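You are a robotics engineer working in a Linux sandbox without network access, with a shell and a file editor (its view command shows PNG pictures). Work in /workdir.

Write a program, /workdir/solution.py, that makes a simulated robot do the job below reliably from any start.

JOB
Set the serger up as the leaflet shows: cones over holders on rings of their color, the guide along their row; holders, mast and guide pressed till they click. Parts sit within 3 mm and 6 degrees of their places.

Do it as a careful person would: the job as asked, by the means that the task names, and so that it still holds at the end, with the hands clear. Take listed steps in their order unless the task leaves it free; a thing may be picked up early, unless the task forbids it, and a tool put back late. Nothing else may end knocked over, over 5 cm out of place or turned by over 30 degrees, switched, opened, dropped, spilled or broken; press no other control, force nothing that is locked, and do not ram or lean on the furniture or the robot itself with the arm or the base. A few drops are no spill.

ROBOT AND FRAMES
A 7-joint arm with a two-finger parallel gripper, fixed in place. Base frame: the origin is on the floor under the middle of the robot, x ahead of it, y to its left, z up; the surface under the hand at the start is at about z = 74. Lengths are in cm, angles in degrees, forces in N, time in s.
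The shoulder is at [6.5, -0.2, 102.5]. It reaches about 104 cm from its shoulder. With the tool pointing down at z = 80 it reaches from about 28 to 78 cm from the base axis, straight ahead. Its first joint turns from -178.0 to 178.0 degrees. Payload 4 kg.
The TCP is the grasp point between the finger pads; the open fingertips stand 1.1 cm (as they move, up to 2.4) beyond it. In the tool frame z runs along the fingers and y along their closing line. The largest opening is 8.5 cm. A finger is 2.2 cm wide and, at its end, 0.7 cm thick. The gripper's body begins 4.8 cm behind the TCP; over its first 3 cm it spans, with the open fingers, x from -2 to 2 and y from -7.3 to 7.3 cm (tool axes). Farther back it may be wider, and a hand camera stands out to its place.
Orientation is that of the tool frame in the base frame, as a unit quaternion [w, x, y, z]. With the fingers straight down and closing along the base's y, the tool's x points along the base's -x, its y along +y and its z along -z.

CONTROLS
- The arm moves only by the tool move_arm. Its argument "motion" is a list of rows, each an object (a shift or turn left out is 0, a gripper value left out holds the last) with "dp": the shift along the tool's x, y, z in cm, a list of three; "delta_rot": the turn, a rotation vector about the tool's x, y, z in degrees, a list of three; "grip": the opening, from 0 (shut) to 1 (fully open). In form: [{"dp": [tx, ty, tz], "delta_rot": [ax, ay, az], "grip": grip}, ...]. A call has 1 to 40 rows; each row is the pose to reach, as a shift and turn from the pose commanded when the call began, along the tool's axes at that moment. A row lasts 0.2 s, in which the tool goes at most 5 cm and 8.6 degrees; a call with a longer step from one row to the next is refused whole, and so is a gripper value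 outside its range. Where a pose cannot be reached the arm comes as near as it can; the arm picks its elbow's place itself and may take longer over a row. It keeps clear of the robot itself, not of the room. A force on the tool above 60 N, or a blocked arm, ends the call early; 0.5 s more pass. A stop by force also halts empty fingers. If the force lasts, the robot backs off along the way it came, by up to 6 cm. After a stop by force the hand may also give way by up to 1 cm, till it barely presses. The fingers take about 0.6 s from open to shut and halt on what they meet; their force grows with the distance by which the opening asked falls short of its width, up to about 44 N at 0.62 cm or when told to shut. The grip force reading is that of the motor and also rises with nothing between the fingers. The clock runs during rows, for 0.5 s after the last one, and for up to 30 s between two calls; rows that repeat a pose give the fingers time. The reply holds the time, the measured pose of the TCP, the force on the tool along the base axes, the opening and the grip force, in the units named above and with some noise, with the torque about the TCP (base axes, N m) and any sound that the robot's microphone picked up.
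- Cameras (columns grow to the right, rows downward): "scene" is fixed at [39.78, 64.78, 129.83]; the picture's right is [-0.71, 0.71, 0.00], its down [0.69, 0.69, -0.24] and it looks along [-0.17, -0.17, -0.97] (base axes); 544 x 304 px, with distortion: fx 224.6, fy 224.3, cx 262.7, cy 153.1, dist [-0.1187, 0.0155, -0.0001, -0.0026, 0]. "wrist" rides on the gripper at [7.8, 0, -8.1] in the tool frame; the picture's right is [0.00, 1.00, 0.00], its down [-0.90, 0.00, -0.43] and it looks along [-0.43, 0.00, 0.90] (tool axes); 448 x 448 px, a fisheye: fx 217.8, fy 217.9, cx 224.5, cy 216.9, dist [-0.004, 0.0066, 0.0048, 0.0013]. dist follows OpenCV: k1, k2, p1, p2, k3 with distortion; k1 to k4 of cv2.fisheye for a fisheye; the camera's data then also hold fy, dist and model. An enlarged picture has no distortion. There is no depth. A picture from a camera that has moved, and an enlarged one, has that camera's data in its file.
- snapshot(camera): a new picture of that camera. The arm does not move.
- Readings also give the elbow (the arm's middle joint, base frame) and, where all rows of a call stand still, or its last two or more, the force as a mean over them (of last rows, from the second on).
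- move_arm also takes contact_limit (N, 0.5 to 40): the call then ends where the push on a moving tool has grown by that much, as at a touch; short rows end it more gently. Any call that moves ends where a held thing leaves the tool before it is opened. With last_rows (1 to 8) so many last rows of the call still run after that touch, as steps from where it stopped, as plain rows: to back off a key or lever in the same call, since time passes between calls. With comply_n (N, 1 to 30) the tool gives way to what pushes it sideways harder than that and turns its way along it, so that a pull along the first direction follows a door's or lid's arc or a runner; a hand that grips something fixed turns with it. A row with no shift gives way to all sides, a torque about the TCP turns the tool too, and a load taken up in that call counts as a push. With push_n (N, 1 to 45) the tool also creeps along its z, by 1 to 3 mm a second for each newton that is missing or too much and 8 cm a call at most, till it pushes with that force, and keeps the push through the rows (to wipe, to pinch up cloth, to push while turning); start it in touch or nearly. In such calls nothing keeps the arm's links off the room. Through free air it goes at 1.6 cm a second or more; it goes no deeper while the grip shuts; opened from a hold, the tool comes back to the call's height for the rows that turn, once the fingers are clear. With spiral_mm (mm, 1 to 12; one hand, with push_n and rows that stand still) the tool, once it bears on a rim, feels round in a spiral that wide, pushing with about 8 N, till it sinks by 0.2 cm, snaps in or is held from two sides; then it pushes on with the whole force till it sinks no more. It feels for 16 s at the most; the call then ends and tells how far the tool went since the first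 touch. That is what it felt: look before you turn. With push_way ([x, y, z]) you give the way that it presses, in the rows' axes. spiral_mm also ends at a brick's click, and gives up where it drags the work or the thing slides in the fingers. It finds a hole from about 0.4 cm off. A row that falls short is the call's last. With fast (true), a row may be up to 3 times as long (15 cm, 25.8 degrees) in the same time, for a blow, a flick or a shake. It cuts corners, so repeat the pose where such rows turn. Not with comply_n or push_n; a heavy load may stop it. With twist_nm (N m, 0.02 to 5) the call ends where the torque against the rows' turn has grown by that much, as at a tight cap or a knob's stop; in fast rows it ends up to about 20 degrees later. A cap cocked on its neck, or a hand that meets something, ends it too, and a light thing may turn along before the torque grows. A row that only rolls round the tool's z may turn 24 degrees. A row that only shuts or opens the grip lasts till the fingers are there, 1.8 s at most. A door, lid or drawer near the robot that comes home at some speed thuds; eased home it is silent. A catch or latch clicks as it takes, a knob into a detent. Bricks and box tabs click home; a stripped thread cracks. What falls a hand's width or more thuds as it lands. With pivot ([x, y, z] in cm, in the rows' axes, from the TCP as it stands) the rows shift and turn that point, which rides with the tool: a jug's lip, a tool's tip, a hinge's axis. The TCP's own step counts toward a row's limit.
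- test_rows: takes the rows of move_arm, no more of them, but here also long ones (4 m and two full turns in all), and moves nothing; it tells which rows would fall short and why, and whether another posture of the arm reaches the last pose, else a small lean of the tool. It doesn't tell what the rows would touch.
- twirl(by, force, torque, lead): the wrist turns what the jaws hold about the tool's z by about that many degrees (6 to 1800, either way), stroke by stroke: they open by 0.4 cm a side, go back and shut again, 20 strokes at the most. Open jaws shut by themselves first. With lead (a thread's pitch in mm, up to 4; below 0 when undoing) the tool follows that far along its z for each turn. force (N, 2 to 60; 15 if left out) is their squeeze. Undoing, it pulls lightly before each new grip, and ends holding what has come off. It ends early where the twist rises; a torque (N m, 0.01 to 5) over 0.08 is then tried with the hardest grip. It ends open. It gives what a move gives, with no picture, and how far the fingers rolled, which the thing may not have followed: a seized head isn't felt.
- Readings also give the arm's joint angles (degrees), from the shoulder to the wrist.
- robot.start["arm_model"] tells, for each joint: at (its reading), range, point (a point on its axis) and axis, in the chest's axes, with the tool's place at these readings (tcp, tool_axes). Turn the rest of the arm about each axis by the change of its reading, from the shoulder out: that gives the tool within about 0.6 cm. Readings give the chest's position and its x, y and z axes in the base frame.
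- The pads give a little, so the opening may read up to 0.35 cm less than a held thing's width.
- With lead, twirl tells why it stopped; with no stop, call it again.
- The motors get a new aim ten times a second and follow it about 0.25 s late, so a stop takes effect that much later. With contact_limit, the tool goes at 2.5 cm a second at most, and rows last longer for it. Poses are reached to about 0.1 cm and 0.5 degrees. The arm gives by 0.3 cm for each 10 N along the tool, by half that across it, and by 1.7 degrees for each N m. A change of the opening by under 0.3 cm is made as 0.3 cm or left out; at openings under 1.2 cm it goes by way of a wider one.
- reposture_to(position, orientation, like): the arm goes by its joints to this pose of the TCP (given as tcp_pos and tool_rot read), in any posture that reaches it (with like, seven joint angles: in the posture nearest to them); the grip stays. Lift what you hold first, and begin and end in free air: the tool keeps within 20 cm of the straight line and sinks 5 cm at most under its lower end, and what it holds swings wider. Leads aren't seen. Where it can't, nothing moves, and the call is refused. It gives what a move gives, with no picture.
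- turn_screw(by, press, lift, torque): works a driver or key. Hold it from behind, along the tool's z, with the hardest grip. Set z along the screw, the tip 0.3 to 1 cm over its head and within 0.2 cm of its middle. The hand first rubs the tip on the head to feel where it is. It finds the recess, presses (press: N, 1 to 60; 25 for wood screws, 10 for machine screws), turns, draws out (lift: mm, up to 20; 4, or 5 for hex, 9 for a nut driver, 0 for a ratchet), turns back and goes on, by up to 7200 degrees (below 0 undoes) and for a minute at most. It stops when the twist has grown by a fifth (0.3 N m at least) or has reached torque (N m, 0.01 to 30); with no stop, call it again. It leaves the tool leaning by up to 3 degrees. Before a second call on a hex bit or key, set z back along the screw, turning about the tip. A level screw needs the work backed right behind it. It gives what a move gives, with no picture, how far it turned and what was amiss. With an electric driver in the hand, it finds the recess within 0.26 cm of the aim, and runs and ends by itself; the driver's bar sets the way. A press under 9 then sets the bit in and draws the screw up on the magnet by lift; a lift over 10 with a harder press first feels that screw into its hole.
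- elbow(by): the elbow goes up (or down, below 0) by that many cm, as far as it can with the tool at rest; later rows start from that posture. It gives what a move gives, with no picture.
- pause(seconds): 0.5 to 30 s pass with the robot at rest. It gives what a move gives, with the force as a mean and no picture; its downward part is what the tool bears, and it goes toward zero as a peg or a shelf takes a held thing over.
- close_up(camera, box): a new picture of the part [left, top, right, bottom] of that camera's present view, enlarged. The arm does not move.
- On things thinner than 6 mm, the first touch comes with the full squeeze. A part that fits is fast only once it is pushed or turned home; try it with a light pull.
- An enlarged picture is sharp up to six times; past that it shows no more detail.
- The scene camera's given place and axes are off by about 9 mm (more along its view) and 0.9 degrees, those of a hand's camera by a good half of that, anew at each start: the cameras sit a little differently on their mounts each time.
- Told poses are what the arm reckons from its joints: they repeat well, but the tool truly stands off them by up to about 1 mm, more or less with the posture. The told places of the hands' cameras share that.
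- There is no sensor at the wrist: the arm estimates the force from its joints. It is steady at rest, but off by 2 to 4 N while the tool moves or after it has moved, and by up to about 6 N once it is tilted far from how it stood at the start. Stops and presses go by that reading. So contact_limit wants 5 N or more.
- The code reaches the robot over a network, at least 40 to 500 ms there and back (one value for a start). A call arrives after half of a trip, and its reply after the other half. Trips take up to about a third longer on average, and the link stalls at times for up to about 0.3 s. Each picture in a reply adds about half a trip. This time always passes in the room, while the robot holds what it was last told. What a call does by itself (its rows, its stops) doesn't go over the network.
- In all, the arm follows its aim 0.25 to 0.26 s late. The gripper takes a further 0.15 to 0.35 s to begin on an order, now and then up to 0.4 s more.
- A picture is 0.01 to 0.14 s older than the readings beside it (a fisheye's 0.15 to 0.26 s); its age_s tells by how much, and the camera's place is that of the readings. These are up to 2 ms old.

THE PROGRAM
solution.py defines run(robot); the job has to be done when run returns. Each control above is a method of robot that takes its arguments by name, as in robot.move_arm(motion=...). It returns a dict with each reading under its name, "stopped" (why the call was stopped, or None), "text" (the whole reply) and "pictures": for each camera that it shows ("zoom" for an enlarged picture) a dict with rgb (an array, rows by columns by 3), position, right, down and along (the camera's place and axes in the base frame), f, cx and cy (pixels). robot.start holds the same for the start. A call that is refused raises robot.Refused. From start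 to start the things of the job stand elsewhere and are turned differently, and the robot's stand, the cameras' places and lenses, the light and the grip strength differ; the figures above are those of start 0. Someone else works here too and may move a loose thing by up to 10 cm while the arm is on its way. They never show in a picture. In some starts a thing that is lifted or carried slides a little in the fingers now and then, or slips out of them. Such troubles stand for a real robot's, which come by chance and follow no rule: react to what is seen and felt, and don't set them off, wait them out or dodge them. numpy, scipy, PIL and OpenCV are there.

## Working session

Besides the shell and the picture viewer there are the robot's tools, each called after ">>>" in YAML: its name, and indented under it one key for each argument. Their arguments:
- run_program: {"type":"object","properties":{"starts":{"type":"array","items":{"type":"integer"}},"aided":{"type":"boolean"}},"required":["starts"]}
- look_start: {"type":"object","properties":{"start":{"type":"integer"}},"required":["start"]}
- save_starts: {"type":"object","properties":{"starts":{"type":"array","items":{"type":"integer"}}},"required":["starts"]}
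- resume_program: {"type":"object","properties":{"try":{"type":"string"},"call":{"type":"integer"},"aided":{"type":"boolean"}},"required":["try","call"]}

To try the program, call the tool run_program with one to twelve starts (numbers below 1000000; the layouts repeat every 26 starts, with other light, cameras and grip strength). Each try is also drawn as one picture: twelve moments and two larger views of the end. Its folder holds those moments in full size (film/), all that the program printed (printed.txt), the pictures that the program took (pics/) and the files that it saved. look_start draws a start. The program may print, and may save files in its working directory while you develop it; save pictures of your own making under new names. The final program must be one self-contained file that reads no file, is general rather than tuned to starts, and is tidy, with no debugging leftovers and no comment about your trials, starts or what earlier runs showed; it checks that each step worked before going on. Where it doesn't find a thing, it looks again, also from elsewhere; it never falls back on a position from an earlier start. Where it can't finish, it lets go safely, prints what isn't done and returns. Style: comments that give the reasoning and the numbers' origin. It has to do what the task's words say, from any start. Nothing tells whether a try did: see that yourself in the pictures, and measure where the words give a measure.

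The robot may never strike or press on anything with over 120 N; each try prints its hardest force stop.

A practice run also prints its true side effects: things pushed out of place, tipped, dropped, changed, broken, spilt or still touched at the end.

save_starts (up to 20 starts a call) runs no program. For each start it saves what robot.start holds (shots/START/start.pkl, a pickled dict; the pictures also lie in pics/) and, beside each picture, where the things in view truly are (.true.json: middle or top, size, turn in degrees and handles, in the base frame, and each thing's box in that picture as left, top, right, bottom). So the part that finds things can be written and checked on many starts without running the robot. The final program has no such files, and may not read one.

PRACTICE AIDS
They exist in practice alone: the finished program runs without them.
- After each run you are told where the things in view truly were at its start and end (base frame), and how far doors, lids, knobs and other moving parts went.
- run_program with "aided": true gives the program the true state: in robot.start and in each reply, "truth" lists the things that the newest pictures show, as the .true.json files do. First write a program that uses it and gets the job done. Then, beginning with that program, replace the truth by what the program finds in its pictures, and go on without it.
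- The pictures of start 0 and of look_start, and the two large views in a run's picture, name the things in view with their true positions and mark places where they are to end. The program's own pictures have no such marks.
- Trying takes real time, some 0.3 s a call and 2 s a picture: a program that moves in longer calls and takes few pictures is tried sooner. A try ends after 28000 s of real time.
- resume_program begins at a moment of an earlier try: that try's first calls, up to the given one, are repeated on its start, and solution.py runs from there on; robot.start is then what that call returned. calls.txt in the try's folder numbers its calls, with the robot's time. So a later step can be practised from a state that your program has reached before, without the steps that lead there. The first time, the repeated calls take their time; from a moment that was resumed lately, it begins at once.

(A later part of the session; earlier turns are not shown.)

```bash
cd /workdir/dev && cat p5_fit.py
```

```text
# ---------------------------------------------------------------- finding parts in pictures

def hulls(view, kind, pose):
    """The corners of each piece's outline in the part's frame, the farthest piece first."""
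    eye = carry(inv(pose), view.eye)
    pieces = sorted(kind.pieces, key=lambda piece: -abs(piece[:, 2].mean() - eye[2]))
    return [piece[cv2.convexHull(np.float32(view.project(carry(pose, piece))), returnPoints=False)[:, 0]]
            for piece in pieces]


def silhouette(view, part):
    shape = np.zeros_like(view.clear)
    for piece in [*part.kind.pieces, part.kind.balls[:, :3]]:
        paint(shape, view.project(carry(part.pose, piece)), 1)
    return shape


def outline(view, kind, pose):
    """Points on the part's visible edges, in its frame, and the edges' normals in the picture."""
    free = view.clear.copy()
    points, normals = [], []
    for corners in hulls(view, kind, pose)[::-1]:
        corners = np.vstack([corners, corners[:1]])
        pixels = view.project(carry(pose, corners))
        sides = np.diff(pixels, axis=0)
        lengths = norm(sides, axis=1) + 1e-9
        run = np.r_[0, np.cumsum(lengths)]
        stops = np.linspace(0, run[-1], int(np.clip(run[-1] / 8, 24, 120)), endpoint=False)
        side = np.searchsorted(run, stops, side='right') - 1
        along = np.transpose([np.interp(stops, run, column) for column in corners.T])
        seen = lookup(free, view.project(carry(pose, along))[None])[0] > 0.5
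        points.append(along[seen])
        normals.append((sides[:, ::-1] * (1, -1) / lengths[:, None])[side][seen])
        paint(free, pixels, 0)
    return np.vstack(points), np.vstack(normals)


def edge_profiles(view, pixels, normals, reach):
    """For each pixel, where edges cross its normal within `reach` pixels: 0 (none) to 1 (clear)."""
    lines = pixels[:, None] + np.arange(-reach, reach + 1)[:, None] * normals[:, None]
    sideways = (normals[:, ::-1] * (1, -1))[:, None]
    colour = np.mean([lookup(view.rgb, lines + k * sideways) for k in (-3, -1.5, 0, 1.5, 3)], axis=0)
    change = np.gradient(colour, axis=1)
    crest = norm(change, axis=2) >= maximum_filter1d(norm(change, axis=2), 5, axis=1)
    slope = norm(change / (colour + 20), axis=2)
    crest &= minimum_filter1d(lookup(view.clear, lines), 5, axis=1) > 0.99
    return np.float32(crest * slope ** 2 / (slope ** 2 + 0.04 ** 2))     # grain gives about 0.015


def edge_votes(view, kind, poses, moves):
    """For each small move of a part, the share of its outline that then lies on edges; None if
    it is out of sight. `poses` are the part's pose, and that after a hundredth of each unit move."""
    points, normals = outline(view, kind, poses[0])
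    if len(points) < 20:
        return None
    pixels, *nudged = [view.project(carry(pose, points)) for pose in poses]
    offsets = moves @ np.sum(100 * (nudged - pixels) * normals, axis=2)
    blur = np.clip(0.25 * offsets.std(), 2, 10)
    reach = int(min(abs(offsets).max() + 3 * blur, 150))
    profiles = edge_profiles(view, pixels, normals, reach)
    near = np.max([np.roll(profiles, k, axis=1) * np.float32(np.exp(-0.5 * (k / blur) ** 2))
                   for k in range(-int(2.5 * blur), int(2.5 * blur) + 1)], axis=0)
    rows = np.broadcast_to(np.arange(len(points)), offsets.shape)
    weights = 1 / np.sum((normals @ normals.T) ** 8, axis=1)    # a rod's ends count as its sides do
    return lookup(near, np.dstack([offsets + reach, rows])) @ weights / weights.sum()


def fit_outline(views, kind, pose, play, frame=None):
    """Moves a part until its edges lie on the pictures'. `play` is how far it may be off along
    and about the axes of `frame`. Returns its pose and the share of its edges that were found.

    Each round scores many random moves and draws the next ones around the best (cross-entropy
    search). Unlike a descent, this isn't caught by shadows or ribs next to the true edge."""
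    frame = shift(*pose[:3, 3]) if frame is None else frame
    inner = inv(frame) @ pose

    def posed(move):
        return frame @ shift(*(move * play)[:3]) @ turn(*(move * play)[3:]) @ inner

    random = np.random.default_rng(0)
    best, spread = np.zeros(6), np.eye(6) / 4
    for _ in range(10):
        moves = random.multivariate_normal(np.zeros(6), spread, 2000)
        poses = [posed(best + step) for step in np.vstack([np.zeros(6), np.eye(6) / 100])]
        votes = [edge_votes(view, kind, poses, moves) for view in views]
        votes = [vote for vote in votes if vote is not None]
        if not votes:
            return pose, 0.0
        shares = np.mean(votes, axis=0)
        # A slight pull toward the first guess settles what the pictures leave open.
        elite = np.argsort(0.02 * abs(best + moves).sum(axis=1) - shares)[:40]
        best, spread = best + moves[elite].mean(axis=0), 1.5 * np.cov(moves[elite].T)
    return posed(best), shares[elite[0]]


# Ranges of hue, saturation and brightness (the table's is 1), set midway between the
# values measured on the parts and on the wood around them.
PAINTS = {
    'wood': ((22, 37), (0.2, 1), (0, 9)),
    'yellow': ((39, 65), (0.45, 1), (0, 9)),
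    'red': ((-15, 9), (0.45, 1), (0.5, 9)),
    'green': ((90, 165), (0.25, 1), (0, 9)),
    'blue': ((219, 250), (0.35, 1), (0, 9)),
    'teal': ((185, 219), (0.22, 1), (0, 9)),
    'brown': ((-20, 24), (0.1, 0.7), (0, 0.95)),
    'black': ((-60, 300), (0, 0.3), (0, 0.95)),
    'white': ((-60, 300), (0, 0.2), (0.8, 9)),
}


def colour_layers(view, cast, colour):
    """The pixels of that colour, and those that suit as the surroundings of a part of that
    colour: wood fully, anything else by half."""
    hsv = cv2.cvtColor(np.float32(view.rgb / cast / 100), cv2.COLOR_RGB2HSV)
    hsv[..., 0] = wrap(hsv[..., 0] - 120) + 120

    def mask(name):
        low, high = np.transpose(PAINTS[name])
        return np.all((hsv >= low) & (hsv <= high), axis=2) * view.clear

    wood = mask('wood')
    if wood.any():
        hsv[..., 2] /= np.median(hsv[wood > 0, 2])
    return mask(colour), (1 - mask(colour)) * (1 + wood) / 2


def match_silhouette(view, layers, kind, pose, reach):
    """Slides a part up to `reach` cm over the table, to where its silhouette has its colour and
    the border around it has the table's. Returns a score (up to 1) and the pose."""
    middle = kind.corners(pose).mean(axis=0)
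    centre, *beside = view.project(middle + [(0, 0, 0), (1, 0, 0), (0, 1, 0)])
    per_cm = np.transpose(beside - centre)
    pieces = [view.project(carry(pose, piece)) for piece in kind.pieces]
    low, size = np.vstack(pieces).min(axis=0), np.ptp(np.vstack(pieces), axis=0)
    if size.max() > 900 or abs(centre).max() > 900:
        return 0.0, pose
    border, slide = int(0.8 * norm(per_cm)) + 2, int(reach * norm(per_cm))
    low, size = np.floor(low) - border, size.astype(int) + 2 * border + 2
    windows = [cv2.warpAffine(layer, np.c_[np.eye(2), slide - low], tuple(size + 2 * slide))
               for layer in layers]
    inside = np.zeros(size[::-1], np.uint8)
    for piece in pieces:
        paint(inside, piece - low, 1)
    if windows[0].sum() < 0.25 * inside.sum():
        return 0.0, pose
    around = (cv2.distanceTransform(1 - inside, cv2.DIST_L2, 3) <= border) - inside
    shares = [cv2.matchTemplate(window, np.float32(area / area.sum()), cv2.TM_CCORR)
              for window, area in zip(windows, (inside, around))]
    _, score, _, corner = cv2.minMaxLoc(shares[0] * shares[1] ** 2)
    return score, shift(*np.linalg.solve(per_cm, np.subtract(corner, slide))) @ pose


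def sightings(view, layers, kind, stances, middle, radius):
    """Where a part may be, in one of its stances, around a spot on the table; best first."""
    def best_at(spot, reach):
        return max((match_silhouette(view, layers, kind, shift(*spot[:2], TABLE) @ stance, reach)
                    for stance in stances), key=itemgetter(0))

    cell = max(5.0, np.ptp(kind.corners(stances[0])[:, 0]) / 3)
    spots = level_grid(middle, cell * round(radius / cell), cell, TABLE).reshape(-1, 3)
    rough = [best_at(spot, 0.55 * cell) for spot in spots if norm(spot[:2] - middle[:2]) < radius + cell / 2]
    tried = []
    for score, pose in sorted(rough, key=itemgetter(0), reverse=True)[:12]:
        for _ in range(3 * (score > 0.12)):      # the silhouette changes as the part is moved
            score, pose = best_at(pose[:, 3], 0.3 * cell)
        if score > 0.22 and all(gap(pose, other)[0] > 1.5 for other in tried):
            tried.append(pose)
            yield pose
```

```bash
cd /workdir/dev && cat p6_bench.py
```

```text
# ---------------------------------------------------------------- planning

OVERHEAD = TABLE + 37        # 8 cm over the tallest thing, the guide on its mast
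LEANS = (0, 10, -10, 20, -20, 30, 36)        # the farthest parts are only reached with a lean
PINS = np.vstack([chain((x, 0, PLATE, 0.5), (x, 0, PIN_TOP - 0.4, 0.5), 5) for x in RING_X])


def arm_balls(pose, opening):
    wrist, elbow = wrist_and_elbow(pose)
    return np.vstack([carry_balls(pose, np.vstack([finger_balls(opening), HAND_BALLS])),
                      chain((*wrist, 5), (*elbow, 5.5), 6)])


def raised(pose, z):
    """The pose lifted to at least that height, and drawn toward the robot as far as it has to be."""
    pose = shift(z=max(0, z - pose[2, 3])) @ pose
    outward = turn(z=azimuth(pose))[:3, 0]
    poses = (shift(*way * outward) @ pose for way in sorted(range(-30, 30, 2), key=abs))
    return next(filter(reachable, poses), pose)


def vantage(spot, swing=0.0):
    """A pose over everything from which the hand points at the spot."""
    poses = [hand_pose(spot, bearing(spot - SHOULDER) + swing, lean)
             @ shift(z=(spot[2] - OVERHEAD) / np.cos(np.radians(lean)))
             for lean in (15, 20, 5, 28, -5, 36)]
    return next(filter(reachable, poses), raised(poses[0], OVERHEAD))


class Bench:
    """What is known of the things on the table, and which poses and paths keep clear of them."""

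    def __init__(self):
        self.serger = None
        self.leaflet, self.block = Part(LEAFLET, 'white'), Part(BLOCK, 'brown')
        self.mast, self.guide, self.catcher = Part(MAST, 'black'), Part(GUIDE, 'white'), Part(CATCHER, 'teal')
        self.cones = [Part(CONE, colour) for colour in COLOURS]
        self.holders = [Part(HOLDER, 'black') for _ in COLOURS]
        # Tall things first: once found, they can't be taken for the small ones.
        self.parts = [self.leaflet, self.block, self.mast, *self.cones, self.catcher, self.guide,
                      *self.holders]

    def clearances(self, balls, without=None):
        """Each ball's distance from the nearest thing on the table."""
        others = np.vstack([carry_balls(self.serger, PINS)] + [
            carry_balls(part.pose, part.kind.balls)
            for part in self.parts if part is not without and part.pose is not None])
        to_parts = (cdist(balls[:, :3], others[:, :3]) - others[:, 3]).min(axis=1)
        local = carry(inv(self.serger), balls[:, :3])[:, None]
        outside = np.maximum(SERGER_BOXES[:, ::2] - local, local - SERGER_BOXES[:, 1::2])
        return np.minimum(to_parts, norm(np.maximum(outside, 0), axis=2).min(axis=1)) - balls[:, 3]

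    def cost(self, part, place, grasp):
        """How awkward it is to come straight down on the part at that place, with that grasp."""
        pose = place @ grasp
        if not (reachable(pose) and reachable(shift(z=9) @ pose)):
            return np.inf
        balls = arm_balls(pose, part.kind.width + GAPE)
        if min(balls[:, 2] - balls[:, 3]) < TABLE:
            return np.inf
        room = np.min([self.clearances(balls + (0, 0, z, 0), part) for z in range(0, 27, 3)], axis=0)
        if room.min() < -0.2:                # the balls are about that much too large
            return np.inf
        sight = chain((*(pose @ CAMERA)[:3, 3], 0.5), (*place[:3, 3], 0.5), 20)[:14]
        return (10 * np.sum(np.maximum(2 - room, 0) ** 3)
                + 300 * (self.clearances(sight, part).min() < 0)
                + abs(wrap(hand_angles(pose)[0] - azimuth(pose))) / 10)

    def best_turn(self, part, seat, grasp):
        """Of the turns that look the same, the one in which the part is easiest to put there."""
        seats = [seat @ turn(z=spin) for spin in range(0, 360, part.kind.period or 15)]
        return min(((self.cost(part, turned, grasp), turned) for turned in seats), key=itemgetter(0))

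    def best_grasp(self, part, seat):
        """The hand's pose in the part's frame that suits both picking it up and seating it."""
        kind = part.kind
        best, least = None, np.inf
        for lean in LEANS:
            at_seat = None
            for point, heading, cost in kind.holds:
                # Leaning dips one corner of the fingertips; the grasp rises to make up for it.
                grasp = (shift(z=0.9 * abs(np.sin(np.radians(lean)))) @ hand_pose(point, heading, lean)
                         @ shift(z=kind.depth - fingertip(kind.width)))
                cost += 3 * abs(lean) + self.cost(part, part.pose, grasp)
                if cost >= least:
                    continue
                if at_seat is None or kind.period:
                    at_seat, _ = self.best_turn(part, seat, grasp)
                if cost + at_seat < least:
                    best, least = grasp, cost + at_seat
        if best is None:
            raise Setback('there is no room for the hand')
        return best

    def route(self, start, goal, opening, part=None, hold=None, lowest=0.0):
        """Up, across and down, no higher than it takes to clear everything by 2.5 cm."""
        def room(pose):
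            balls = arm_balls(pose, opening)
            if part is not None:
                balls = np.vstack([balls, carry_balls(pose @ hold, part.kind.balls)])
            return self.clearances(balls, part).min()

        for z in np.arange(max(lowest, min(start[2, 3], goal[2, 3])), TABLE + 58, 3):
            up, over = raised(start, z), raised(goal, z)
            legs = between(start, up), between(up, over), between(over, goal)
            if not all(map(reachable, legs[1])) or None in map(wrist_and_elbow, legs[0] + legs[2]):
                continue
            if (min(map(room, between(up, over, 2.0, 4.0))) > 2.5
                    and min(map(room, legs[0] + legs[2])) > min(0, room(legs[0][0]), room(goal)) - 0.5):
                return sum(legs, [])
        raise Setback('there is no free way')


# ---------------------------------------------------------------- looking

# Spots to look at, in the serger's frame: behind the rings, in front, then all around.
SEARCH_SPOTS = ((-6, 10), (16, 24), (0, 42), (0, -40), (20, 0), (-16, 28), (-16, -8), (-14, -34),
                (20, -32), (0, -64), (0, 64))
# The share of an outline that lies on edges is 0.7 to 0.9 for a part; clutter gives up to 0.55.
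FOUND_ANEW, FOUND = 0.62, 0.45


class Eyes:
    """Keeps the bench's knowledge up to date with the wrist camera."""

    def __init__(self, robot, arm, bench):
        self.robot, self.arm, self.bench = robot, arm, bench
        self.mount, self.cast = np.eye(4), np.ones(3)
        self.lens = View(robot.start['pictures']['wrist'], self.mount)
        self.lens.told = inv(arm.pose) @ self.lens.told          # so it projects from the tool's frame
        self.lens.remount(self.mount)

    def look(self, points=None, margin=0.0):
        """The whole fisheye picture, or an enlargement of the points with `margin` cm around."""
        if points is None:
            picture = self.robot.snapshot(camera='wrist')['pictures']['wrist']
        else:
            points = carry(inv(self.arm.pose), points)
            size = min(self.lens.rgb.shape[:2]) - 1
            pixels = np.clip(self.lens.project(points), 0, size)
            border = self.lens.focal[0] * margin / norm(points - self.lens.eye, axis=1).min()
            half = np.clip(np.ptp(pixels, axis=0).max() / 2 + border, size / 12, size / 2)
            middle = np.clip((pixels.min(axis=0) + pixels.max(axis=0)) / 2, half, size - half)
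            box = np.r_[middle - half, middle + half].round().astype(int).tolist()
            picture = self.robot.close_up(camera='wrist', box=box)['pictures']['zoom']
        view = View(picture, self.mount)
        globe = lathe((-0.7, 0.7), (0, 1), (0.7, 0.7))[::4]
        for ball in carry_balls(self.arm.pose, np.vstack([finger_balls(self.arm.opening), HAND_BALLS[:2]])):
            view.cover(ball[:3] + ball[3] * globe)
        return view

    def find_serger(self):
        """Looks around from high up until the rings show, then calibrates on them."""
        self.arm.follow([shift(z=z) @ self.arm.pose
                         for z in np.linspace(0, OVERHEAD + 7 - self.arm.pose[2, 3], 10)[1:]])
        lookouts = [hand_pose(SHOULDER + carry(turn(z=around), (45, 0, 14)), around, 20)
                    for around in (25, -25, 65, 0, 45, -55, 95)]
        self.arm.unwind(lookouts[0])
        for lookout in lookouts:
            self.arm.go(lookout)
            rough = spot_rings(self.look())
            if rough is not None and self.calibrate(rough):
                return
        raise Setback("the serger's rings are nowhere to be seen")

    def calibrate(self, rough):
        """Views with different turns of the hand tell the mount's error from the serger's pose."""
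        views = []
        for eye, heading, lean in (((-2, 6, 48), 10, 25), ((0, 8, 42), -80, 10),
                                   ((-8, 4, 42), 0, 30), ((0, 3, 42), 95, 15)):
            self.arm.go(raised(rough @ hand_pose(eye, heading, lean) @ shift(*-CAMERA[:3, 3]), 0))
            views.append(self.look(carry(rough, slab(31, 8, PLATE, PLATE)), 1.5))
        serger, mount, agreeing = fit_rings(views, rough, self.mount, (1.0, 0.6, 0.35), True)
        if agreeing < 600:                   # of 1152
            return False
        self.bench.serger, self.mount = serger, mount
        self.lens.remount(mount)
        plate = carry(serger, [lathe((PLATE, 1.9)) + (x, 0, 0) for x in RING_X])
        grey = np.median([lookup(view.rgb, view.project(plate)) for view in views], axis=(0, 1, 2))
        self.cast = grey / grey.mean() / PLATE_GREY
        return True

    def inspect(self, kind, pose, play):
        return fit_outline([self.look(kind.corners(pose), play[0] + 0.5)], kind, pose, play)

    def inspect_loose(self, kind, pose, needed=FOUND):
        """The exact pose of a part that rests within about 1 cm of `pose`; None if there is none."""
        spin = 100 / np.ptp(kind.corners(pose)[:, :2], axis=0).max()
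        pose, share = self.inspect(kind, pose, (1.2, 1.2, 0, 0, 0, spin * bool(kind.period)))
        return pose if share > needed else None

    def overview(self, spot, radius):
        """A picture of the table around a spot. Parts that have left their places are forgotten."""
        bench = self.bench
        view = self.look(spot + lathe((0, radius)))
        for box in SERGER_BOXES:
            view.cover(carry(bench.serger, list(product(*box.reshape(3, 2)))))
        known = [part for part in bench.parts if part.pose is not None]
        shapes = [silhouette(view, part) for part in known]
        alone = view.clear * (np.sum(shapes, axis=0) == 1)
        for part, shape in zip(known, shapes):
            corners = view.project(part.kind.corners(part.pose))
            if (part.seated or part.kind in (MAST, LEAFLET) or corners.min() < 0
                    or corners.max() > len(shape) or alone[shape > 0].mean() < 0.8):
                continue
            layers = colour_layers(view, self.cast, part.paint)
            score, pose = match_silhouette(view, layers, part.kind, part.pose, 3.0)
            if score < 0.15 or gap(pose, part.pose)[0] > 1.5:
                part.pose = None
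        if bench.block.pose is None and not bench.mast.seated:
            bench.mast.pose = None
        return view

    def candidates(self, part, view, spot, radius):
        bench = self.bench
        if part is bench.mast:               # steel mirrors the table; its block is easier to see
            if bench.block.pose is not None:
                yield bench.block.pose @ shift(z=BLOCK_HEIGHT - MAST_FOOT)
            return
        stances = part.kind.stances()
        if part is bench.leaflet:            # it stands behind the parts and faces the robot's side
            stances = [turn(z=bearing(bench.serger[:, 0]) - yaw) for yaw in range(54, 127, 4)]
            spot, radius = carry(bench.serger, (28, 25, 0)), 22
        layers = colour_layers(view, self.cast, part.paint)
        yield from islice(sightings(view, layers, part.kind, stances, spot, radius), 3)

    def scan(self, spot, swing=0.0, radius=27):
        """Looks down on a spot and finds what is missing around it."""
        arm, bench = self.arm, self.bench
        arm.follow(bench.route(arm.pose, vantage(spot, swing), arm.opening, lowest=OVERHEAD))
        if arm.opening < FULL_OPENING - 0.5:
            arm.grip(FULL_OPENING)           # open fingers hide the least
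        view = self.overview(spot, radius)
        for part in sorted(bench.parts, key=lambda part: part.pose is None):
            if part.pose is None:
                poses = (self.inspect_loose(part.kind, pose, FOUND_ANEW)
                         for pose in self.candidates(part, view, spot, radius))
                part.pose = next((pose for pose in poses if pose is not None), None)
            if part.pose is not None:
                view.clear *= 1 - silhouette(view, part)

    def search(self, near=None):
        """Scans one spot after the other, until every part's place is known."""
        spots = [carry(self.bench.serger, (x, y, 0)) for x, y in SEARCH_SPOTS]
        if near is not None:
            near = np.array([near[0], near[1], TABLE])
            spots = sorted([near] + spots, key=lambda spot: norm(spot - near))
        for spot in spots:
            self.scan(spot)
            if all(part.pose is not None for part in self.bench.parts):
                break
```

```bash
cd /workdir/dev && cat p7_job.py hook.py b.sh mk.sh lg.sh pm.py sub.py off.py
```

```text
# ---------------------------------------------------------------- the job

ATTEMPTS = 4
# Where a part is tried on its pin or socket, whose chamfers take up about a millimetre.
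PROBES = np.vstack([np.zeros((2, 3)), lathe((0, 0.15))[::6], lathe((0, 0.3))[::3]])


class Job:
    def __init__(self, robot):
        self.robot = robot
        self.arm, self.bench = Arm(robot), Bench()
        self.eyes = Eyes(robot, self.arm, self.bench)
        self.hold = None                     # the held part's pose in the tool's frame

    def pick(self, part, seat):
        arm, bench, eyes, kind = self.arm, self.bench, self.eyes, part.kind
        eyes.search(near=(arm.pose if part.pose is None else part.pose)[:3, 3])
        if part.pose is None:
            raise Setback('it is nowhere to be seen')
        grasp = bench.best_grasp(part, seat)
        # At this height the fingertips are still 1.5 cm over the part.
        hover = kind.corners(part.pose)[:, 2].max() + 4 - (part.pose @ grasp)[2, 3]
        arm.grip(kind.width + GAPE)
        arm.follow(bench.route(arm.pose, raised(shift(z=hover + 5) @ part.pose @ grasp, 0), arm.opening))
        # Someone may have moved things meanwhile, so each step down begins with a new look.
        for height in (hover, 0):
            known = [other for other in bench.parts if other.pose is not None]
            eyes.overview(part.pose[:3, 3], 18)
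            if part.pose is not None:
                part.pose = eyes.inspect_loose(kind, part.pose)
            if any(other.pose is None for other in known):
                raise Setback('things are no longer where they were')
            if arm.feel(shift(z=height) @ part.pose @ grasp) > 0.4:
                raise Setback('the hand met something on its way down')
        arm.settle(part.pose @ grasp)
        arm.grip(0)
        if not 0.4 * kind.width < arm.opening < kind.width + 0.5:
            part.pose = None
            raise Setback('the fingers did not close on it')
        self.hold, arm.held_width = inv(arm.pose) @ part.pose, arm.opening
        arm.go(shift(z=5.5) @ arm.pose, step=1.5)

    def measure_hold(self, kind):
        """Finds the part in the fingers. A narrow fit is the more exact; a wide one shows a slide."""
        pose, pads = self.arm.pose @ self.hold, self.arm.pose @ shift(z=1)
        views = [self.eyes.look(kind.corners(pose), 1.0)]
        if kind in (MAST, GUIDE):            # long parts: enlarge the end that has to fit
            views.append(self.eyes.look(carry(pose, lathe((0, 1.5), (3, 1.5))), 0.5))
        spin = bool(kind.period)
        slid, wide = fit_outline(views, kind, pose, (1.0, 0.15, 1.2, 2, 8, 4 * spin), pads)
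        pose, narrow = fit_outline(views, kind, pose, (0.2, 0.1, 0.1, 0.5, 0.5, spin), pads)
        if wide > narrow + 0.04:
            pose = slid
        self.hold = inv(self.arm.pose) @ pose
        return pose

    def enter(self, kind, seat):
        """Lowers the part a little past the top of its pin or socket, probing around if it catches."""
        arm = self.arm
        for x, y, _ in PROBES:
            goal = shift(x, y, kind.entry) @ seat @ inv(self.hold)
            arm.go(shift(z=0.6) @ goal, step=1.0)
            arm.settle(shift(z=0.6) @ goal, self.hold[:3, 3])
            arm.feel(shift(z=-1.5) @ arm.pose, step=0.2)
            offset = (inv(seat) @ self.measure_hold(kind))[:3, 3]
            if offset[2] < kind.entry - 0.5 and norm(offset[:2]) < 0.6:
                return
            arm.go(shift(z=kind.entry + 0.6 - offset[2]) @ arm.pose, step=1.0)
        raise Setback('it does not go into its place')

    def press(self):
        """Presses ever harder, up to the 45 N that a push fit may take (task), until it clicks."""
        arm = self.arm
        down = (-arm.pose[2, :3]).tolist()
        for force in (18, 30, 40, 45, 45):
            if arm.clicked:
                break
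            arm.send([arm.pose] * 8, push_n=force, push_way=down)
        arm.send([arm.pose] * 6, push_n=2, push_way=down)        # takes the strain off the arm

    def put(self, part, seat):
        arm, bench, kind = self.arm, self.bench, part.kind
        self.measure_hold(kind)
        cost, seat = bench.best_turn(part, seat, inv(self.hold))
        if cost == np.inf:
            raise Setback('there is no room for the hand at its place')
        over = shift(z=kind.entry + 3.5) @ seat @ inv(self.hold)
        arm.follow(bench.route(arm.pose, over, arm.opening, part, self.hold))
        self.measure_hold(kind)
        arm.clicked = False
        self.enter(kind, seat)
        height = (arm.pose @ self.hold)[2, 3] - seat[2, 3]
        arm.feel(shift(z=-height - 0.2) @ arm.pose, step=0.3)
        if kind.clicks:
            self.press()
        part.pose = self.measure_hold(kind)
        self.let_go()
        part.pose, share = self.eyes.inspect(kind, part.pose, (0.6, 0.6, 1.5, 2, 2, 6 * bool(kind.period)))
        if share < FOUND:
            part.pose = None
            raise Setback('it is not where it was put')
        distance, _ = gap(part.pose, seat)
        if distance > 0.5 or arm.clicked < kind.clicks:
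            raise Setback('it is not home')
        part.seated = True

    def let_go(self):
        self.arm.grip(self.arm.opening + 1.3)
        self.hold = None
        self.arm.go(raised(shift(z=9) @ self.arm.pose, 0), step=2.0)

    def install(self, part, seat):
        for _ in range(ATTEMPTS):
            try:
                if self.hold is None:
                    self.pick(part, seat)
                return self.put(part, seat)
            except (Setback, self.robot.Refused) as setback:
                print(f'{part.kind.name}: {setback}')
                if isinstance(setback, Slipped):
                    part.pose = self.hold = None
                if self.hold is None:
                    self.let_go()
        raise Setback(f'the {part.kind.name} could not be seated')

    def work(self):
        bench = self.bench
        self.eyes.find_serger()
        self.eyes.search()
        rings = [bench.serger @ shift(x, 0, PLATE) for x in RING_X]
        for parts in (bench.holders, bench.cones):
            for part, ring in list(zip(parts, rings))[::-1]:
                self.install(part, ring)
        socket = bench.serger @ shift(*SOCKET) @ shift(z=-MAST_FOOT)
        self.install(bench.mast, socket)
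        self.install(bench.guide, socket @ shift(z=MAST_SHOULDER))
        self.install(bench.catcher, bench.serger @ shift(*TRAY))


def run(robot):
    try:
        Job(robot).work()
        print('done')
    except Setback as setback:
        print('Not done:', setback)


# ================= development hooks
import pickle as _pk, time as _tm
_LOG=[]
_OUT=open('log.txt','w',buffering=1)
_print=print
def _log(*a): _print(*a,file=_OUT)
def print(*a): _print(*a); _log('>>>',*a)
class _Spy:
    def __init__(s,r): s._r=r; s.start=r.start; s.Refused=r.Refused; s.n=0; s.last=r.start; s.truth=r.start.get('truth'); s.seen={}
    def __getattr__(s,name):
        f=getattr(s._r,name)
        def call(**k):
            import sys
            r=f(**k); s.n+=1
            st=[]; fr=sys._getframe(1)
            while fr and fr.f_code.co_name not in('run','_run'): st.append(fr.f_code.co_name); fr=fr.f_back
            st='>'.join([x for x in st[::-1] if x not in('send','follow','<lambda>','<genexpr>','work','attempt')])
            if r.get('truth') is not None: s.truth=r['truth']
            if 'tcp_pos' in r:
                s.last=r
                ex={a:b for a,b in r.items() if a not in('time_s','tcp_pos','tool_rot','ft_force','ft_torque','grip_width','finger_force','joint angles','elbow','chest position','chest axes','text','pictures','truth','mean force') and not a.startswith(('joints allow','stopped in')) and b is not None}
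                if 'stopped' in ex: ex['stopped']=ex['stopped'].replace('the force on the tool changed by as much as was asked','TOUCH').split('; the commanded')[0]
                T=shift(); T[:3,:3]=Rotation.from_quat(np.roll(r['tool_rot'],-1)).as_matrix()
                _log(f"  #{s.n} {r['time_s']:.0f}s {st} p{r['tcp_pos']} a{np.round(hand_angles(T),1).tolist()} F{r['ft_force']} w{r['grip_width']} f{r['finger_force']:.0f} j3={r['joint angles'][2]:.0f}",{a:b for a,b in k.items() if a not in('motion','position','orientation','like','push_way')} or '',ex or '')
            for c,p in (r.get('pictures') or {}).items():
                p=dict(p); p['rgb']=cv2.imencode('.jpg',np.asarray(p['rgb'])[...,::-1],[1,97,cv2.IMWRITE_JPEG_SAMPLING_FACTOR,cv2.IMWRITE_JPEG_SAMPLING_FACTOR_444])[1]
                J=_JOB[0] if _JOB else None
                p.update(n=s.n,tag=st,truth=r.get('truth'),tcp=s.last['tcp_pos'],rot=s.last['tool_rot'],w=s.last['grip_width'],mount=J.eyes.mount,serger=J.bench.serger,white=J.eyes.cast,parts=[(q.kind.name,q.paint,q.pose,q.seated) for q in J.bench.parts],fits=[])
                _LOG.append(p); _log(f"  #{s.n} pic {len(_LOG)-1} {st}")
            return r
        return call
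_JOB=[]
_fo=fit_outline
_NM={'holder':'cone holder','cone':'serger cone','mast':'thread mast','guide':'thread guide'}
def fit_outline(views,kind,pose,play,frame=None):
    F,sh=_fo(views,kind,pose,play,frame); J=_JOB[0]
    for v,p in zip(views,_LOG[-len(views):]):
        P,_=outline(v,kind,F); p['fits'].append((v.project(carry(F,P)),np.full(len(P),sh>FOUND))); p.setdefault('args',[]).append((kind.name,pose,play,frame,F,sh,len(views)))
    ts=[t for t in (J.robot.truth or []) if t['name']==_NM.get(kind.name,kind.name)]; c=np.vstack(kind.pieces); c=carry(F,(c.min(0)+c.max(0))/2); tr=''
    if ts: t=min(ts,key=lambda t:norm(c-t['centre'])); tr=f"truth off {c-t['centre']} tilt {t['tilt']}"
    B=inv(J.arm.pose) if frame is not None else np.eye(4)
    _log(f"     fit {kind.name} {sh:.2f} at {(inv(J.bench.serger)@F)[:3,3]} tilt {tilt_of(F):.1f} moved {(B@F-B@pose)[:3,3]} {Rotation.from_matrix((B@F@inv(B@pose))[:3,:3]).as_rotvec(degrees=True).round(1)} {tr}")
    return F,sh
_init=Job.__init__
def _i(s,*a): _JOB.append(s); _init(s,*a)
Job.__init__=_i
_run=run
def run(robot):
    np.set_printoptions(precision=2,suppress=True,linewidth=200)
    try: _run(_Spy(robot))
    finally: _pk.dump(_LOG,open('log.pkl','wb')); _log('cpu %.0f'%_tm.process_time())
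sh /workdir/dev/mk.sh p6_bench.py p7_job.py hook.py
cd /workdir/dev; cat p1_base.py p2_arm.py p3_view.py p4_parts.py p5_fit.py "$@" > ../solution.py; python -m py_compile ../solution.py
# lg.sh RUN from to : condensed log between two call numbers
awk -v a=$2 -v b=$3 '/^  #/{n=substr($1,2)+0} n>=a&&n<=b' /workdir/runs/$1/log.txt | grep -v " pic " | sed -E "s/install>//; s/ j3=-?[0-9]+//; s/\{'contact_limit': 7.0\}//; s/'stopped': 'stopped in //; s/ +/ /g; s/, /,/g; s/\[ /[/g; s/ \]/]/g" | cut -c1-${4:-170}
import sys,cv2,numpy as np,pickle
sys.path.insert(0,'/workdir/dev')
from lmont import mont
L=pickle.load(open(sys.argv[1]+'/log.pkl','rb')); cols=int(sys.argv[2]); sz=int(sys.argv[3]); ims=[]
for t in sys.argv[4:]:
    for i,p in enumerate(L):
        if (t in p['tag']) or str(i)==t or ('-' in t and t[0].isdigit() and int(t.split('-')[0])<=i<=int(t.split('-')[1])):
            im=cv2.imdecode(p['rgb'],1); s=sz/max(im.shape[:2]); im=cv2.resize(im,None,fx=s,fy=s,interpolation=cv2.INTER_CUBIC if s>1 else cv2.INTER_AREA)
            for u,ok in p.get('fits',[]):
                for q,o in zip(u,ok): cv2.circle(im,tuple(np.round(np.clip((q+.5)*s-.5,-99,9999)).astype(int)),1,(0,255,0) if o else (0,0,255),-1)
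            cv2.putText(im,f"{i} {p['tag'][-int(sz/9):]}",(4,14),0,.45,(0,255,255),1); ims.append(im)
mont(ims,cols,'/tmp/a.png')
def sub(f,a,b):
    f='/workdir/dev/'+f; s=open(f).read(); assert s.count(a)==1,(s.count(a),a); open(f,'w').write(s.replace(a,b))
import sys,pickle,time
sys.path.insert(0,'/workdir/dev')
for f in ('p1_base','p2_arm','p3_view','p4_parts','p5_fit'): exec(open(f'/workdir/dev/{f}.py').read())
from lmont import mont
np.set_printoptions(precision=2,suppress=True,linewidth=200)
NAMES={'cone holder':HOLDER,'serger cone':CONE,'thread mast':MAST,'mast block':BLOCK,'thread guide':GUIDE,'trim catcher':CATCHER}
def load(r): return pickle.load(open(f'/workdir/runs/{r}/log.pkl','rb'))
def tool(p):
    T=shift(*p['tcp']); T[:3,:3]=Rotation.from_quat(np.roll(p['rot'],-1)).as_matrix(); return T
def mk(p,mount=None):
    q=dict(p); q['rgb']=cv2.imdecode(p['rgb'],1)[...,::-1]
    v=View(q,p['mount'] if mount is None else mount); v.clear=np.ones(v.rgb.shape[:2],np.float32)
    if hasattr(v,'hide_hand'): v.hide_hand(tool(p),p['w'])
    else:
      for b in carry_balls(tool(p),np.vstack([finger_balls(p['w']),HAND_BALLS[:2]])):
        paint(v.clear,v.project(b[:3]+b[3]*lathe((-.7,.7),(0,1),(.7,.7))[::4]),0)
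    return v
def tpose(t): return shift(*t['centre'][:2],t['foot_top_z'][0])@turn(z=t['yaw'])
def draw(v,items,txt='',size=448,gain=1.3):
    im=np.clip(v.rgb[...,::-1]*gain*(0.6+0.4*v.clear[...,None])+(1-v.clear[...,None])*(0,0,40),0,255).astype(np.uint8); s=size/max(im.shape[:2]); im=cv2.resize(im,None,fx=s,fy=s)
    for k,T,c in items:
        P,_=outline(v,k,T)
        for u in v.project(carry(T,P)): cv2.circle(im,tuple(np.round((u+.5)*s-.5).astype(int)),1,c,-1)
    cv2.putText(im,txt,(3,13),0,.45,(0,255,255),1); return im
def rv(T): return Rotation.from_matrix(T[:3,:3]).as_rotvec(degrees=True)
S12=(0,1,2,3,4,6,8,9,10,11,12,13)
def white_of(L):
    i=[i for i,p in enumerate(L) if 'fish' in p['tag']][0]; S=L[i]['serger']; c=[]
    for p in L[i-4:i]:
        v=mk(p,L[i]['mount']); P=np.vstack([lathe((PLATE,1.9))+(x,0,0) for x in RING_X])
        c.append(np.median(lookup(v.rgb,v.project(carry(S,P))[None])[0],0))
    c=np.mean(c,0); return c/c.mean()
```

```bash
cd /workdir && ls runs | tail -30; sh dev/lg.sh 015_start7 1 110 200; nproc; free -g
```

```text
003_start5
004_start5
005_start5
006_start5
007_start5
008_start5
009_start5
009_start7
010_start5
011_start5
011_start7
012_start0
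012_start1
012_start10
012_start11
012_start12
012_start13
012_start2
012_start3
012_start4
012_start6
012_start8
012_start9
013_start7
014_start7
015_start7
 #1 3s find_serger p[27.24,37.29,117.99] a[-179.9,-0.0,0.0] F[-1.4,-1.0,0.3] w8.52 f0 
 #2 10s find_serger>unwind p[46.74,19.01,116.5] a[24.9,19.8,0.4] F[-2.2,0.5,1.0] w8.52 f0 
 #3 11s find_serger>go p[46.84,19.04,116.51] a[25.2,20.1,-0.4] F[-1.1,-0.5,-0.8] w8.52 f0 
 #5 14s find_serger>calibrate>go p[46.16,17.57,111.41] a[10.3,25.1,0.1] F[-2.6,0.6,1.3] w8.52 f0 
 #7 18s find_serger>calibrate>go p[50.59,26.27,106.67] a[-80.4,10.2,0.2] F[-1.8,-0.5,1.1] w8.52 f0 
 #9 22s find_serger>calibrate>go p[40.98,16.22,105.2] a[0.0,30.0,-0.0] F[-1.6,0.7,-0.6] w8.52 f0 
 #11 27s find_serger>calibrate>go p[52.12,9.85,106.08] a[94.7,15.5,0.0] F[-1.0,1.1,-0.8] w8.52 f0 
 #13 32s search>scan p[36.58,16.25,111.05] a[28.5,14.8,-0.1] F[0.8,0.1,0.7] w8.52 f0 
 fit mast block 0.73 at [6.63 21.29 0.] tilt 0.0 moved [-0.1 -0.16 0.] [0. 0. 3.7] truth off [-0.02 0.1 0.] tilt 0
 fit mast 0.78 at [6.57 21.18 0.8] tilt 0.0 moved [-0.06 -0.11 0.] [0. 0. 0.] truth off [-0.08 -0.01 0.] tilt 0
 fit cone 0.24 at [5.29 39.8 0.] tilt 0.0 moved [-0.09 -0.03 0.] [0. 0. 0.] truth off [-1.58 -2.59 -0.07] tilt 0
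 fit cone 0.85 at [-17.1 33.96 0.] tilt 0.0 moved [-0.25 0.88 0.] [0. 0. 0.] truth off [-0.13 -0.07 -0.07] tilt 0
 fit cone 0.81 at [-3.18 32.36 0.] tilt 0.0 moved [-0.05 -0.15 0.] [0. 0. 0.] truth off [-0.09 0.02 -0.07] tilt 0
 fit cone 0.87 at [-10.35 24.01 0.] tilt 0.0 moved [0.02 -0.27 0.] [0. 0. 0.] truth off [-0.01 -0.07 -0.07] tilt 0
 fit guide 0.51 at [18.64 7.15 0.] tilt 0.0 moved [0.09 -1.52 0.] [0. 0. 0.1] 
 fit guide 0.45 at [-22.96 10.11 0.] tilt 0.0 moved [0. 0.37 0.] [0. 0. -1.8] 
 fit holder 0.86 at [-3.92 15.68 0.] tilt 0.0 moved [-0.14 0.06 0.] [0. 0. 0.] truth off [-0.04 0.03 0.] tilt 0
 fit holder 0.87 at [-17.44 12.8 0.] tilt 0.0 moved [0.25 -0.1 0.] [0. 0. 0.] truth off [-0.03 -0.03 0.] tilt 0
 fit holder 0.86 at [-0.32 7.17 0.] tilt 0.0 moved [-0.03 -0.05 0.] [0. 0. 0.] truth off [0.01 0.05 0.] tilt 0
 fit holder 0.88 at [9.01 8.38 0.] tilt 0.0 moved [0.11 -0.66 0.] [0. 0. 0.] truth off [0.04 0.02 0.] tilt 0
 #27 59s search>scan p[58.66,30.08,110.91] a[29.4,15.0,-0.0] F[-1.1,-0.2,0.2] w8.52 f0 
 fit leaflet 0.62 at [17.35 28.75 0.] tilt 0.0 moved [0.25 -0.56 0.] [0. 0. 1.2] truth off [-7.85 9.79 -9.38] tilt 0
 fit leaflet 0.81 at [17.56 18.71 0.] tilt 0.0 moved [0.55 0.59 0.] [0. 0. -2.3] truth off [-7.58 -0.23 -9.38] tilt 0
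 fit cone 0.85 at [6.83 42.28 0.] tilt 0.0 moved [0.13 -0.5 0.] [0. 0. 0.] truth off [-0.05 -0.1 -0.07] tilt 0
 fit guide 0.40 at [26.33 44.46 0.] tilt 0.0 moved [-0.11 -0.32 0.] [0. 0. 0.] 
 #33 74s search>scan p[44.68,45.43,110.96] a[49.4,14.8,-0.2] F[-1.7,0.5,-0.1] w8.52 f0 
 fit guide 0.32 at [25.51 39.5 0.] tilt 0.0 moved [-0.05 -0.26 0.] [0. 0. -0.8] 
 #36 89s search>scan p[49.45,-16.87,110.81] a[-20.9,14.8,0.2] F[-1.4,-0.7,-0.1] w8.52 f0 
 #37 91s search>scan p[43.28,-23.6,111.02] a[-32.5,14.9,0.0] F[-0.3,0.2,-0.6] w8.52 f0 
 fit trim catcher 0.85 at [-12.8 -43.16 0.] tilt 0.0 moved [0.09 0.1 0.] [0. 0. 1.6] truth off [0.04 -0.06 0.] tilt 0
 fit guide 0.87 at [-2.02 -32.46 0.] tilt 0.0 moved [-0.03 -0.05 0.] [0. 0. 0.2] truth off [-0.04 0. 0.15] tilt 0
 #41 102s pick>search>scan p[51.04,16.12,110.89] a[19.5,14.9,-0.1] F[-1.6,0.3,0.8] w8.52 f0 
 #43 105s pick>grip p[51.05,16.09,110.9] a[19.5,14.9,-0.1] F[-1.6,0.3,0.9] w3.96 f0 
 #44 108s pick p[60.38,19.44,87.02] a[60.0,0.2,0.1] F[-1.4,-0.2,-0.8] w3.96 f0 
 fit holder 0.75 at [9.06 8.24 0.] tilt 0.0 moved [0.06 -0.14 0.] [0. 0. 0.] truth off [0.09 -0.13 0.] tilt 0
 #47 112s pick>feel p[60.41,19.24,81.98] a[60.0,-0.3,-0.1] F[-0.7,-0.4,-0.4] w3.96 f0 
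 fit holder 0.76 at [9.08 8.25 0.] tilt 0.0 moved [0.02 0.01 0.] [0. 0. 0.] truth off [0.11 -0.12 0.] tilt 0
 #50 116s pick>feel p[60.4,19.29,79.22] a[60.0,0.1,0.1] F[-1.7,0.3,0.3] w3.96 f0 
 #51 118s pick>grip p[60.42,19.27,79.21] a[60.0,0.1,0.1] F[-1.6,0.4,0.3] w2.2 f43 
 #52 119s pick>go p[60.36,19.28,84.7] a[60.0,0.1,0.1] F[-1.3,-0.3,0.2] w2.2 f44 
 fit holder 0.76 at [9.16 8.15 5.43] tilt 1.2 moved [-0.02 0.18 0.06] [0.4 1.1 0.] truth off [0.08 -0.16 -0.17] tilt 0
 fit holder 0.73 at [9.16 8.16 5.49] tilt 0.4 moved [-0.01 0.18 -0.] [0.2 0.4 0.] truth off [0.09 -0.12 -0.1] tilt 0
 #54 123s put p[62.72,11.21,90.89] a[30.5,-0.1,-0.2] F[-2.1,-0.7,-0.7] w2.2 f44 
 fit holder 0.81 at [11.4 0.04 11.63] tilt 1.0 moved [0.01 -0.05 0.05] [0.3 0.7 -0.] truth off [-0.04 -0.14 -0.06] tilt 0
 fit holder 0.80 at [11.41 0.03 11.68] tilt 0.4 moved [0.02 -0.04 0.] [0.2 0.2 0.] truth off [-0.02 -0.13 -0.02] tilt 0
 #56 125s put>enter>go p[62.78,11.27,88.03] a[30.5,-0.3,-0.2] F[-1.3,0.7,-0.1] w2.2 f44 
 #57 127s put>enter>settle p[62.81,11.16,88.06] a[30.5,-0.3,-0.2] F[-1.7,0.6,-0.2] w2.2 f44 
 #58 128s put>enter>settle p[62.69,11.16,88.06] a[30.5,-0.3,-0.2] F[-1.2,1.0,-0.5] w2.2 f44 
 #59 129s put>enter>settle p[62.69,11.16,88.05] a[30.5,-0.3,-0.2] F[-1.2,1.1,-0.5] w2.2 f43 
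 #60 130s put>enter>settle p[62.69,11.16,88.05] a[30.5,-0.3,-0.2] F[-1.2,1.0,-0.4] w2.2 f44 
 #61 133s put>enter>feel p[62.74,11.24,87.57] a[30.5,-0.3,-0.2] F[-1.8,0.8,1.6] w2.2 f43 {row 6: TOUCH'}
 fit holder 0.79 at [11.36 0.03 8.26] tilt 0.8 moved [-0.05 -0. 0.1] [0.1 0.6 -0.] truth off [0.02 -0.14 -0.14] tilt 1
 fit holder 0.75 at [11.38 0.04 8.34] tilt 0.2 moved [-0.04 -0. 0.02] [0. 0. -0.] truth off [0.06 -0.12 -0.06] tilt 1
 #63 135s put>enter>go p[62.72,11.25,88.03] a[30.5,-0.3,-0.2] F[-1.3,1.1,0.4] w2.2 f44 
 #64 136s put>enter>go p[62.75,11.16,88.02] a[30.0,-0.6,-0.5] F[0.2,0.4,-0.3] w2.2 f44 
 #65 137s put>enter>settle p[62.77,11.27,88.06] a[30.0,-0.6,-0.5] F[-0.2,0.6,-0.6] w2.2 f44 
 #66 139s put>enter>feel p[62.8,11.26,87.57] a[30.0,-0.6,-0.5] F[0.0,0.1,1.0] w2.2 f44 {row 6: TOUCH'}
 fit holder 0.78 at [11.42 -0.01 8.23] tilt 0.6 moved [-0.02 0.02 0.11] [0. 0.6 0.] truth off [-0.02 -0.17 -0.16] tilt 1
 fit holder 0.75 at [11.44 -0.01 8.31] tilt 0.3 moved [-0. 0.02 0.03] [0. 0. 0.] truth off [0.02 -0.15 -0.08] tilt 1
 #68 141s put>enter>go p[62.76,11.25,88.06] a[30.0,-0.6,-0.5] F[-0.8,-0.2,-0.3] w2.2 f44 
 #69 142s put>enter>go p[62.97,11.18,88.04] a[30.4,-0.7,-0.0] F[-1.5,0.2,-0.4] w2.2 f44 
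 #70 144s put>enter>settle p[62.99,11.3,88.05] a[30.5,-0.7,-0.0] F[-2.3,-0.2,-0.5] w2.2 f44 
 #71 145s put>enter>settle p[62.85,11.25,88.04] a[30.5,-0.7,-0.0] F[-2.0,0.5,-0.7] w2.2 f43 
 #72 146s put>enter>settle p[62.95,11.21,88.02] a[30.4,-0.7,-0.0] F[-2.6,-0.3,-0.7] w2.2 f44 
 #73 148s put>enter>feel p[62.97,11.2,87.57] a[30.4,-0.7,-0.0] F[-2.4,0.6,0.1] w2.2 f44 {row 7: TOUCH'}
 fit holder 0.79 at [11.56 -0.05 8.23] tilt 0.5 moved [-0.02 0.01 0.07] [-0. 0.6 0.] truth off [0.03 -0.22 -0.16] tilt 1
 fit holder 0.77 at [11.58 -0.05 8.31] tilt 0.3 moved [-0.01 0.01 0.] [0. 0. -0.] truth off [0.07 -0.2 -0.09] tilt 1
 #75 150s put>enter>go p[62.89,11.16,88.1] a[30.4,-0.7,-0.0] F[-1.2,1.3,-0.8] w2.2 f44 
 #76 152s put>enter>go p[62.89,11.42,87.99] a[30.4,-0.2,-0.4] F[-1.1,0.2,0.4] w2.2 f44 
 #77 153s put>enter>settle p[62.82,11.39,88.04] a[30.4,-0.3,-0.4] F[-1.6,-0.2,0.4] w2.2 f44 
 #78 155s put>enter>feel p[62.83,11.42,87.59] a[30.4,-0.3,-0.4] F[-1.8,0.0,2.4] w2.2 f44 {row 6: TOUCH'}
 fit holder 0.77 at [11.49 0.16 8.25] tilt 0.8 moved [0. -0. 0.08] [0. 0.7 0.] truth off [0.04 -0.2 -0.14] tilt 1
 fit holder 0.73 at [11.5 0.16 8.32] tilt 0.2 moved [0.01 0. 0.01] [0. 0.1 0.] truth off [0.07 -0.19 -0.08] tilt 1
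 #80 157s put>enter>go p[62.82,11.39,88.1] a[30.4,-0.3,-0.4] F[-1.5,0.5,1.2] w2.2 f44 
 #81 158s put>enter>go p[62.64,11.41,88.01] a[30.4,-0.7,-0.0] F[-1.0,0.3,2.7] w2.2 f44 
 #82 160s put>enter>settle p[62.77,11.41,88.01] a[30.4,-0.7,-0.0] F[-1.1,0.4,2.0] w2.2 f44 
 #83 161s put>enter>settle p[62.65,11.41,88.03] a[30.4,-0.7,-0.0] F[-0.5,-0.1,0.8] w2.2 f44 
 #84 162s put>enter>settle p[62.76,11.41,88.01] a[30.4,-0.7,-0.0] F[-1.0,-0.8,1.3] w2.2 f44 
 #85 164s put>enter>settle p[62.65,11.28,88.04] a[30.4,-0.7,-0.0] F[-0.9,-0.6,0.2] w2.2 f44 
 #86 166s put>enter>feel p[62.68,11.29,87.57] a[30.4,-0.7,-0.0] F[-1.3,-0.1,0.7] w2.2 f44 {row 6: TOUCH'}
 fit holder 0.80 at [11.27 0.06 8.26] tilt 0.5 moved [-0.01 -0.03 0.04] [-0. 0.5 -0.] truth off [-0.05 -0.2 -0.14] tilt 1
 fit holder 0.77 at [11.28 0.06 8.3] tilt 0.3 moved [-0.01 -0.03 -0.] [0. 0.1 0.] truth off [-0.04 -0.2 -0.09] tilt 1
 #88 168s put>enter>go p[62.68,11.33,88.05] a[30.4,-0.7,-0.0] F[-0.1,-0.3,-0.4] w2.2 f44 
 #89 169s put>enter>go p[62.67,11.18,88.03] a[30.4,-0.7,-0.0] F[-0.4,0.0,-0.3] w2.2 f44 
 #90 170s put>enter>settle p[62.67,11.2,88.04] a[30.4,-0.7,-0.0] F[-0.3,0.1,-0.3] w2.2 f44 
 #91 172s put>enter>feel p[62.63,11.34,87.56] a[30.4,-0.3,-0.4] F[-0.3,0.8,0.5] w2.2 f44 {row 7: TOUCH'}
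 fit holder 0.78 at [11.27 0.08 8.26] tilt 0.8 moved [-0.01 0.01 0.03] [0. 0.5 0.] truth off [0.02 -0.18 -0.14] tilt 1
 fit holder 0.76 at [11.27 0.08 8.29] tilt 0.4 moved [-0.01 0.02 -0.] [0. 0.1 -0.] truth off [0.04 -0.18 -0.1] tilt 1
 #93 175s put>enter>go p[62.61,11.26,88.06] a[30.4,-0.3,-0.4] F[-0.6,0.5,-0.8] w2.2 f44 
 #94 176s put>enter>go p[62.71,11.2,88.0] a[30.4,-1.0,-0.5] F[-2.1,0.1,-0.9] w2.2 f44 
 #95 178s put>enter>feel p[62.75,11.15,86.58] a[30.4,-1.0,-0.5] F[0.5,1.3,0.9] w2.2 f43 
 fit holder 0.76 at [11.31 -0.13 7.25] tilt 0.2 moved [-0.02 -0.03 0.06] [0. 0.1 0.] truth off [-0. -0.18 -0.14] tilt 1
 fit holder 0.76 at [11.33 -0.13 7.28] tilt 0.3 moved [-0.01 -0.02 0.03] [0. -0. 0.] truth off [0.02 -0.17 -0.11] tilt 1
 #97 182s put>feel p[62.74,11.1,84.78] a[30.4,-1.0,-0.6] F[-0.4,-1.2,-0.2] w2.2 f44 {row 9: TOUCH'}
 #98 184s put>press p[62.72,11.11,84.05] a[30.4,-0.8,-0.7] F[-7.2,-2.7,17.4] w2.2 f44 {'push_n': 18} 
 #99 187s put>press p[62.74,11.07,82.41] a[30.4,-1.0,-0.6] F[-10.2,-2.6,21.8] w2.2 f44 {'push_n': 30} {'heard': 'snap'}
 #100 189s put>press p[62.74,11.07,82.4] a[30.4,-1.0,-0.6] F[-3.1,-2.2,1.8] w2.2 f44 {'push_n': 2} 
 fit holder 0.72 at [11.34 -0.2 3.11] tilt 0.4 moved [0.03 -0.01 -0.01] [0.1 0.6 0.] truth off [0.01 -0.15 -0.08] tilt 1
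 fit holder 0.70 at [11.34 -0.21 3.13] tilt 0.2 moved [0.02 -0.01 -0.03] [0. 0.3 -0.] truth off [0.01 -0.15 -0.06] tilt 1
 #102 191s put>let_go>grip p[62.71,11.18,82.43] a[30.4,-1.0,-0.6] F[-1.7,-0.4,0.9] w3.52 f0 
 #103 193s put>let_go>go p[62.68,11.16,91.43] a[30.4,-1.0,-0.6] F[-1.6,1.1,1.0] w3.52 f0 
 fit holder 0.75 at [11.35 -0.16 3.15] tilt 0.4 moved [0.02 0.04 0.02] [-0.2 0.1 0.] truth off [0.04 -0.1 -0.04] tilt 1
 #105 197s pick>search>scan p[41.9,14.37,111.07] a[22.1,14.9,0.3] F[-0.9,-0.4,0.4] w3.52 f0 
 #106 199s pick>search>scan>grip p[41.89,14.38,111.07] a[22.1,14.8,0.3] F[-0.9,-0.4,0.3] w8.52 f0 
 #108 203s pick>grip p[41.89,14.37,111.08] a[22.1,14.8,0.3] F[-0.9,-0.4,0.4] w3.96 f0 
 #109 206s pick p[51.14,18.16,86.99] a[89.8,0.1,-0.2] F[-1.0,1.2,-0.4] w3.96 f0 
2
               total        used        free      shared  buff/cache   available
Mem:               3           0           3           0           0           3
Swap:              0           0           0
```

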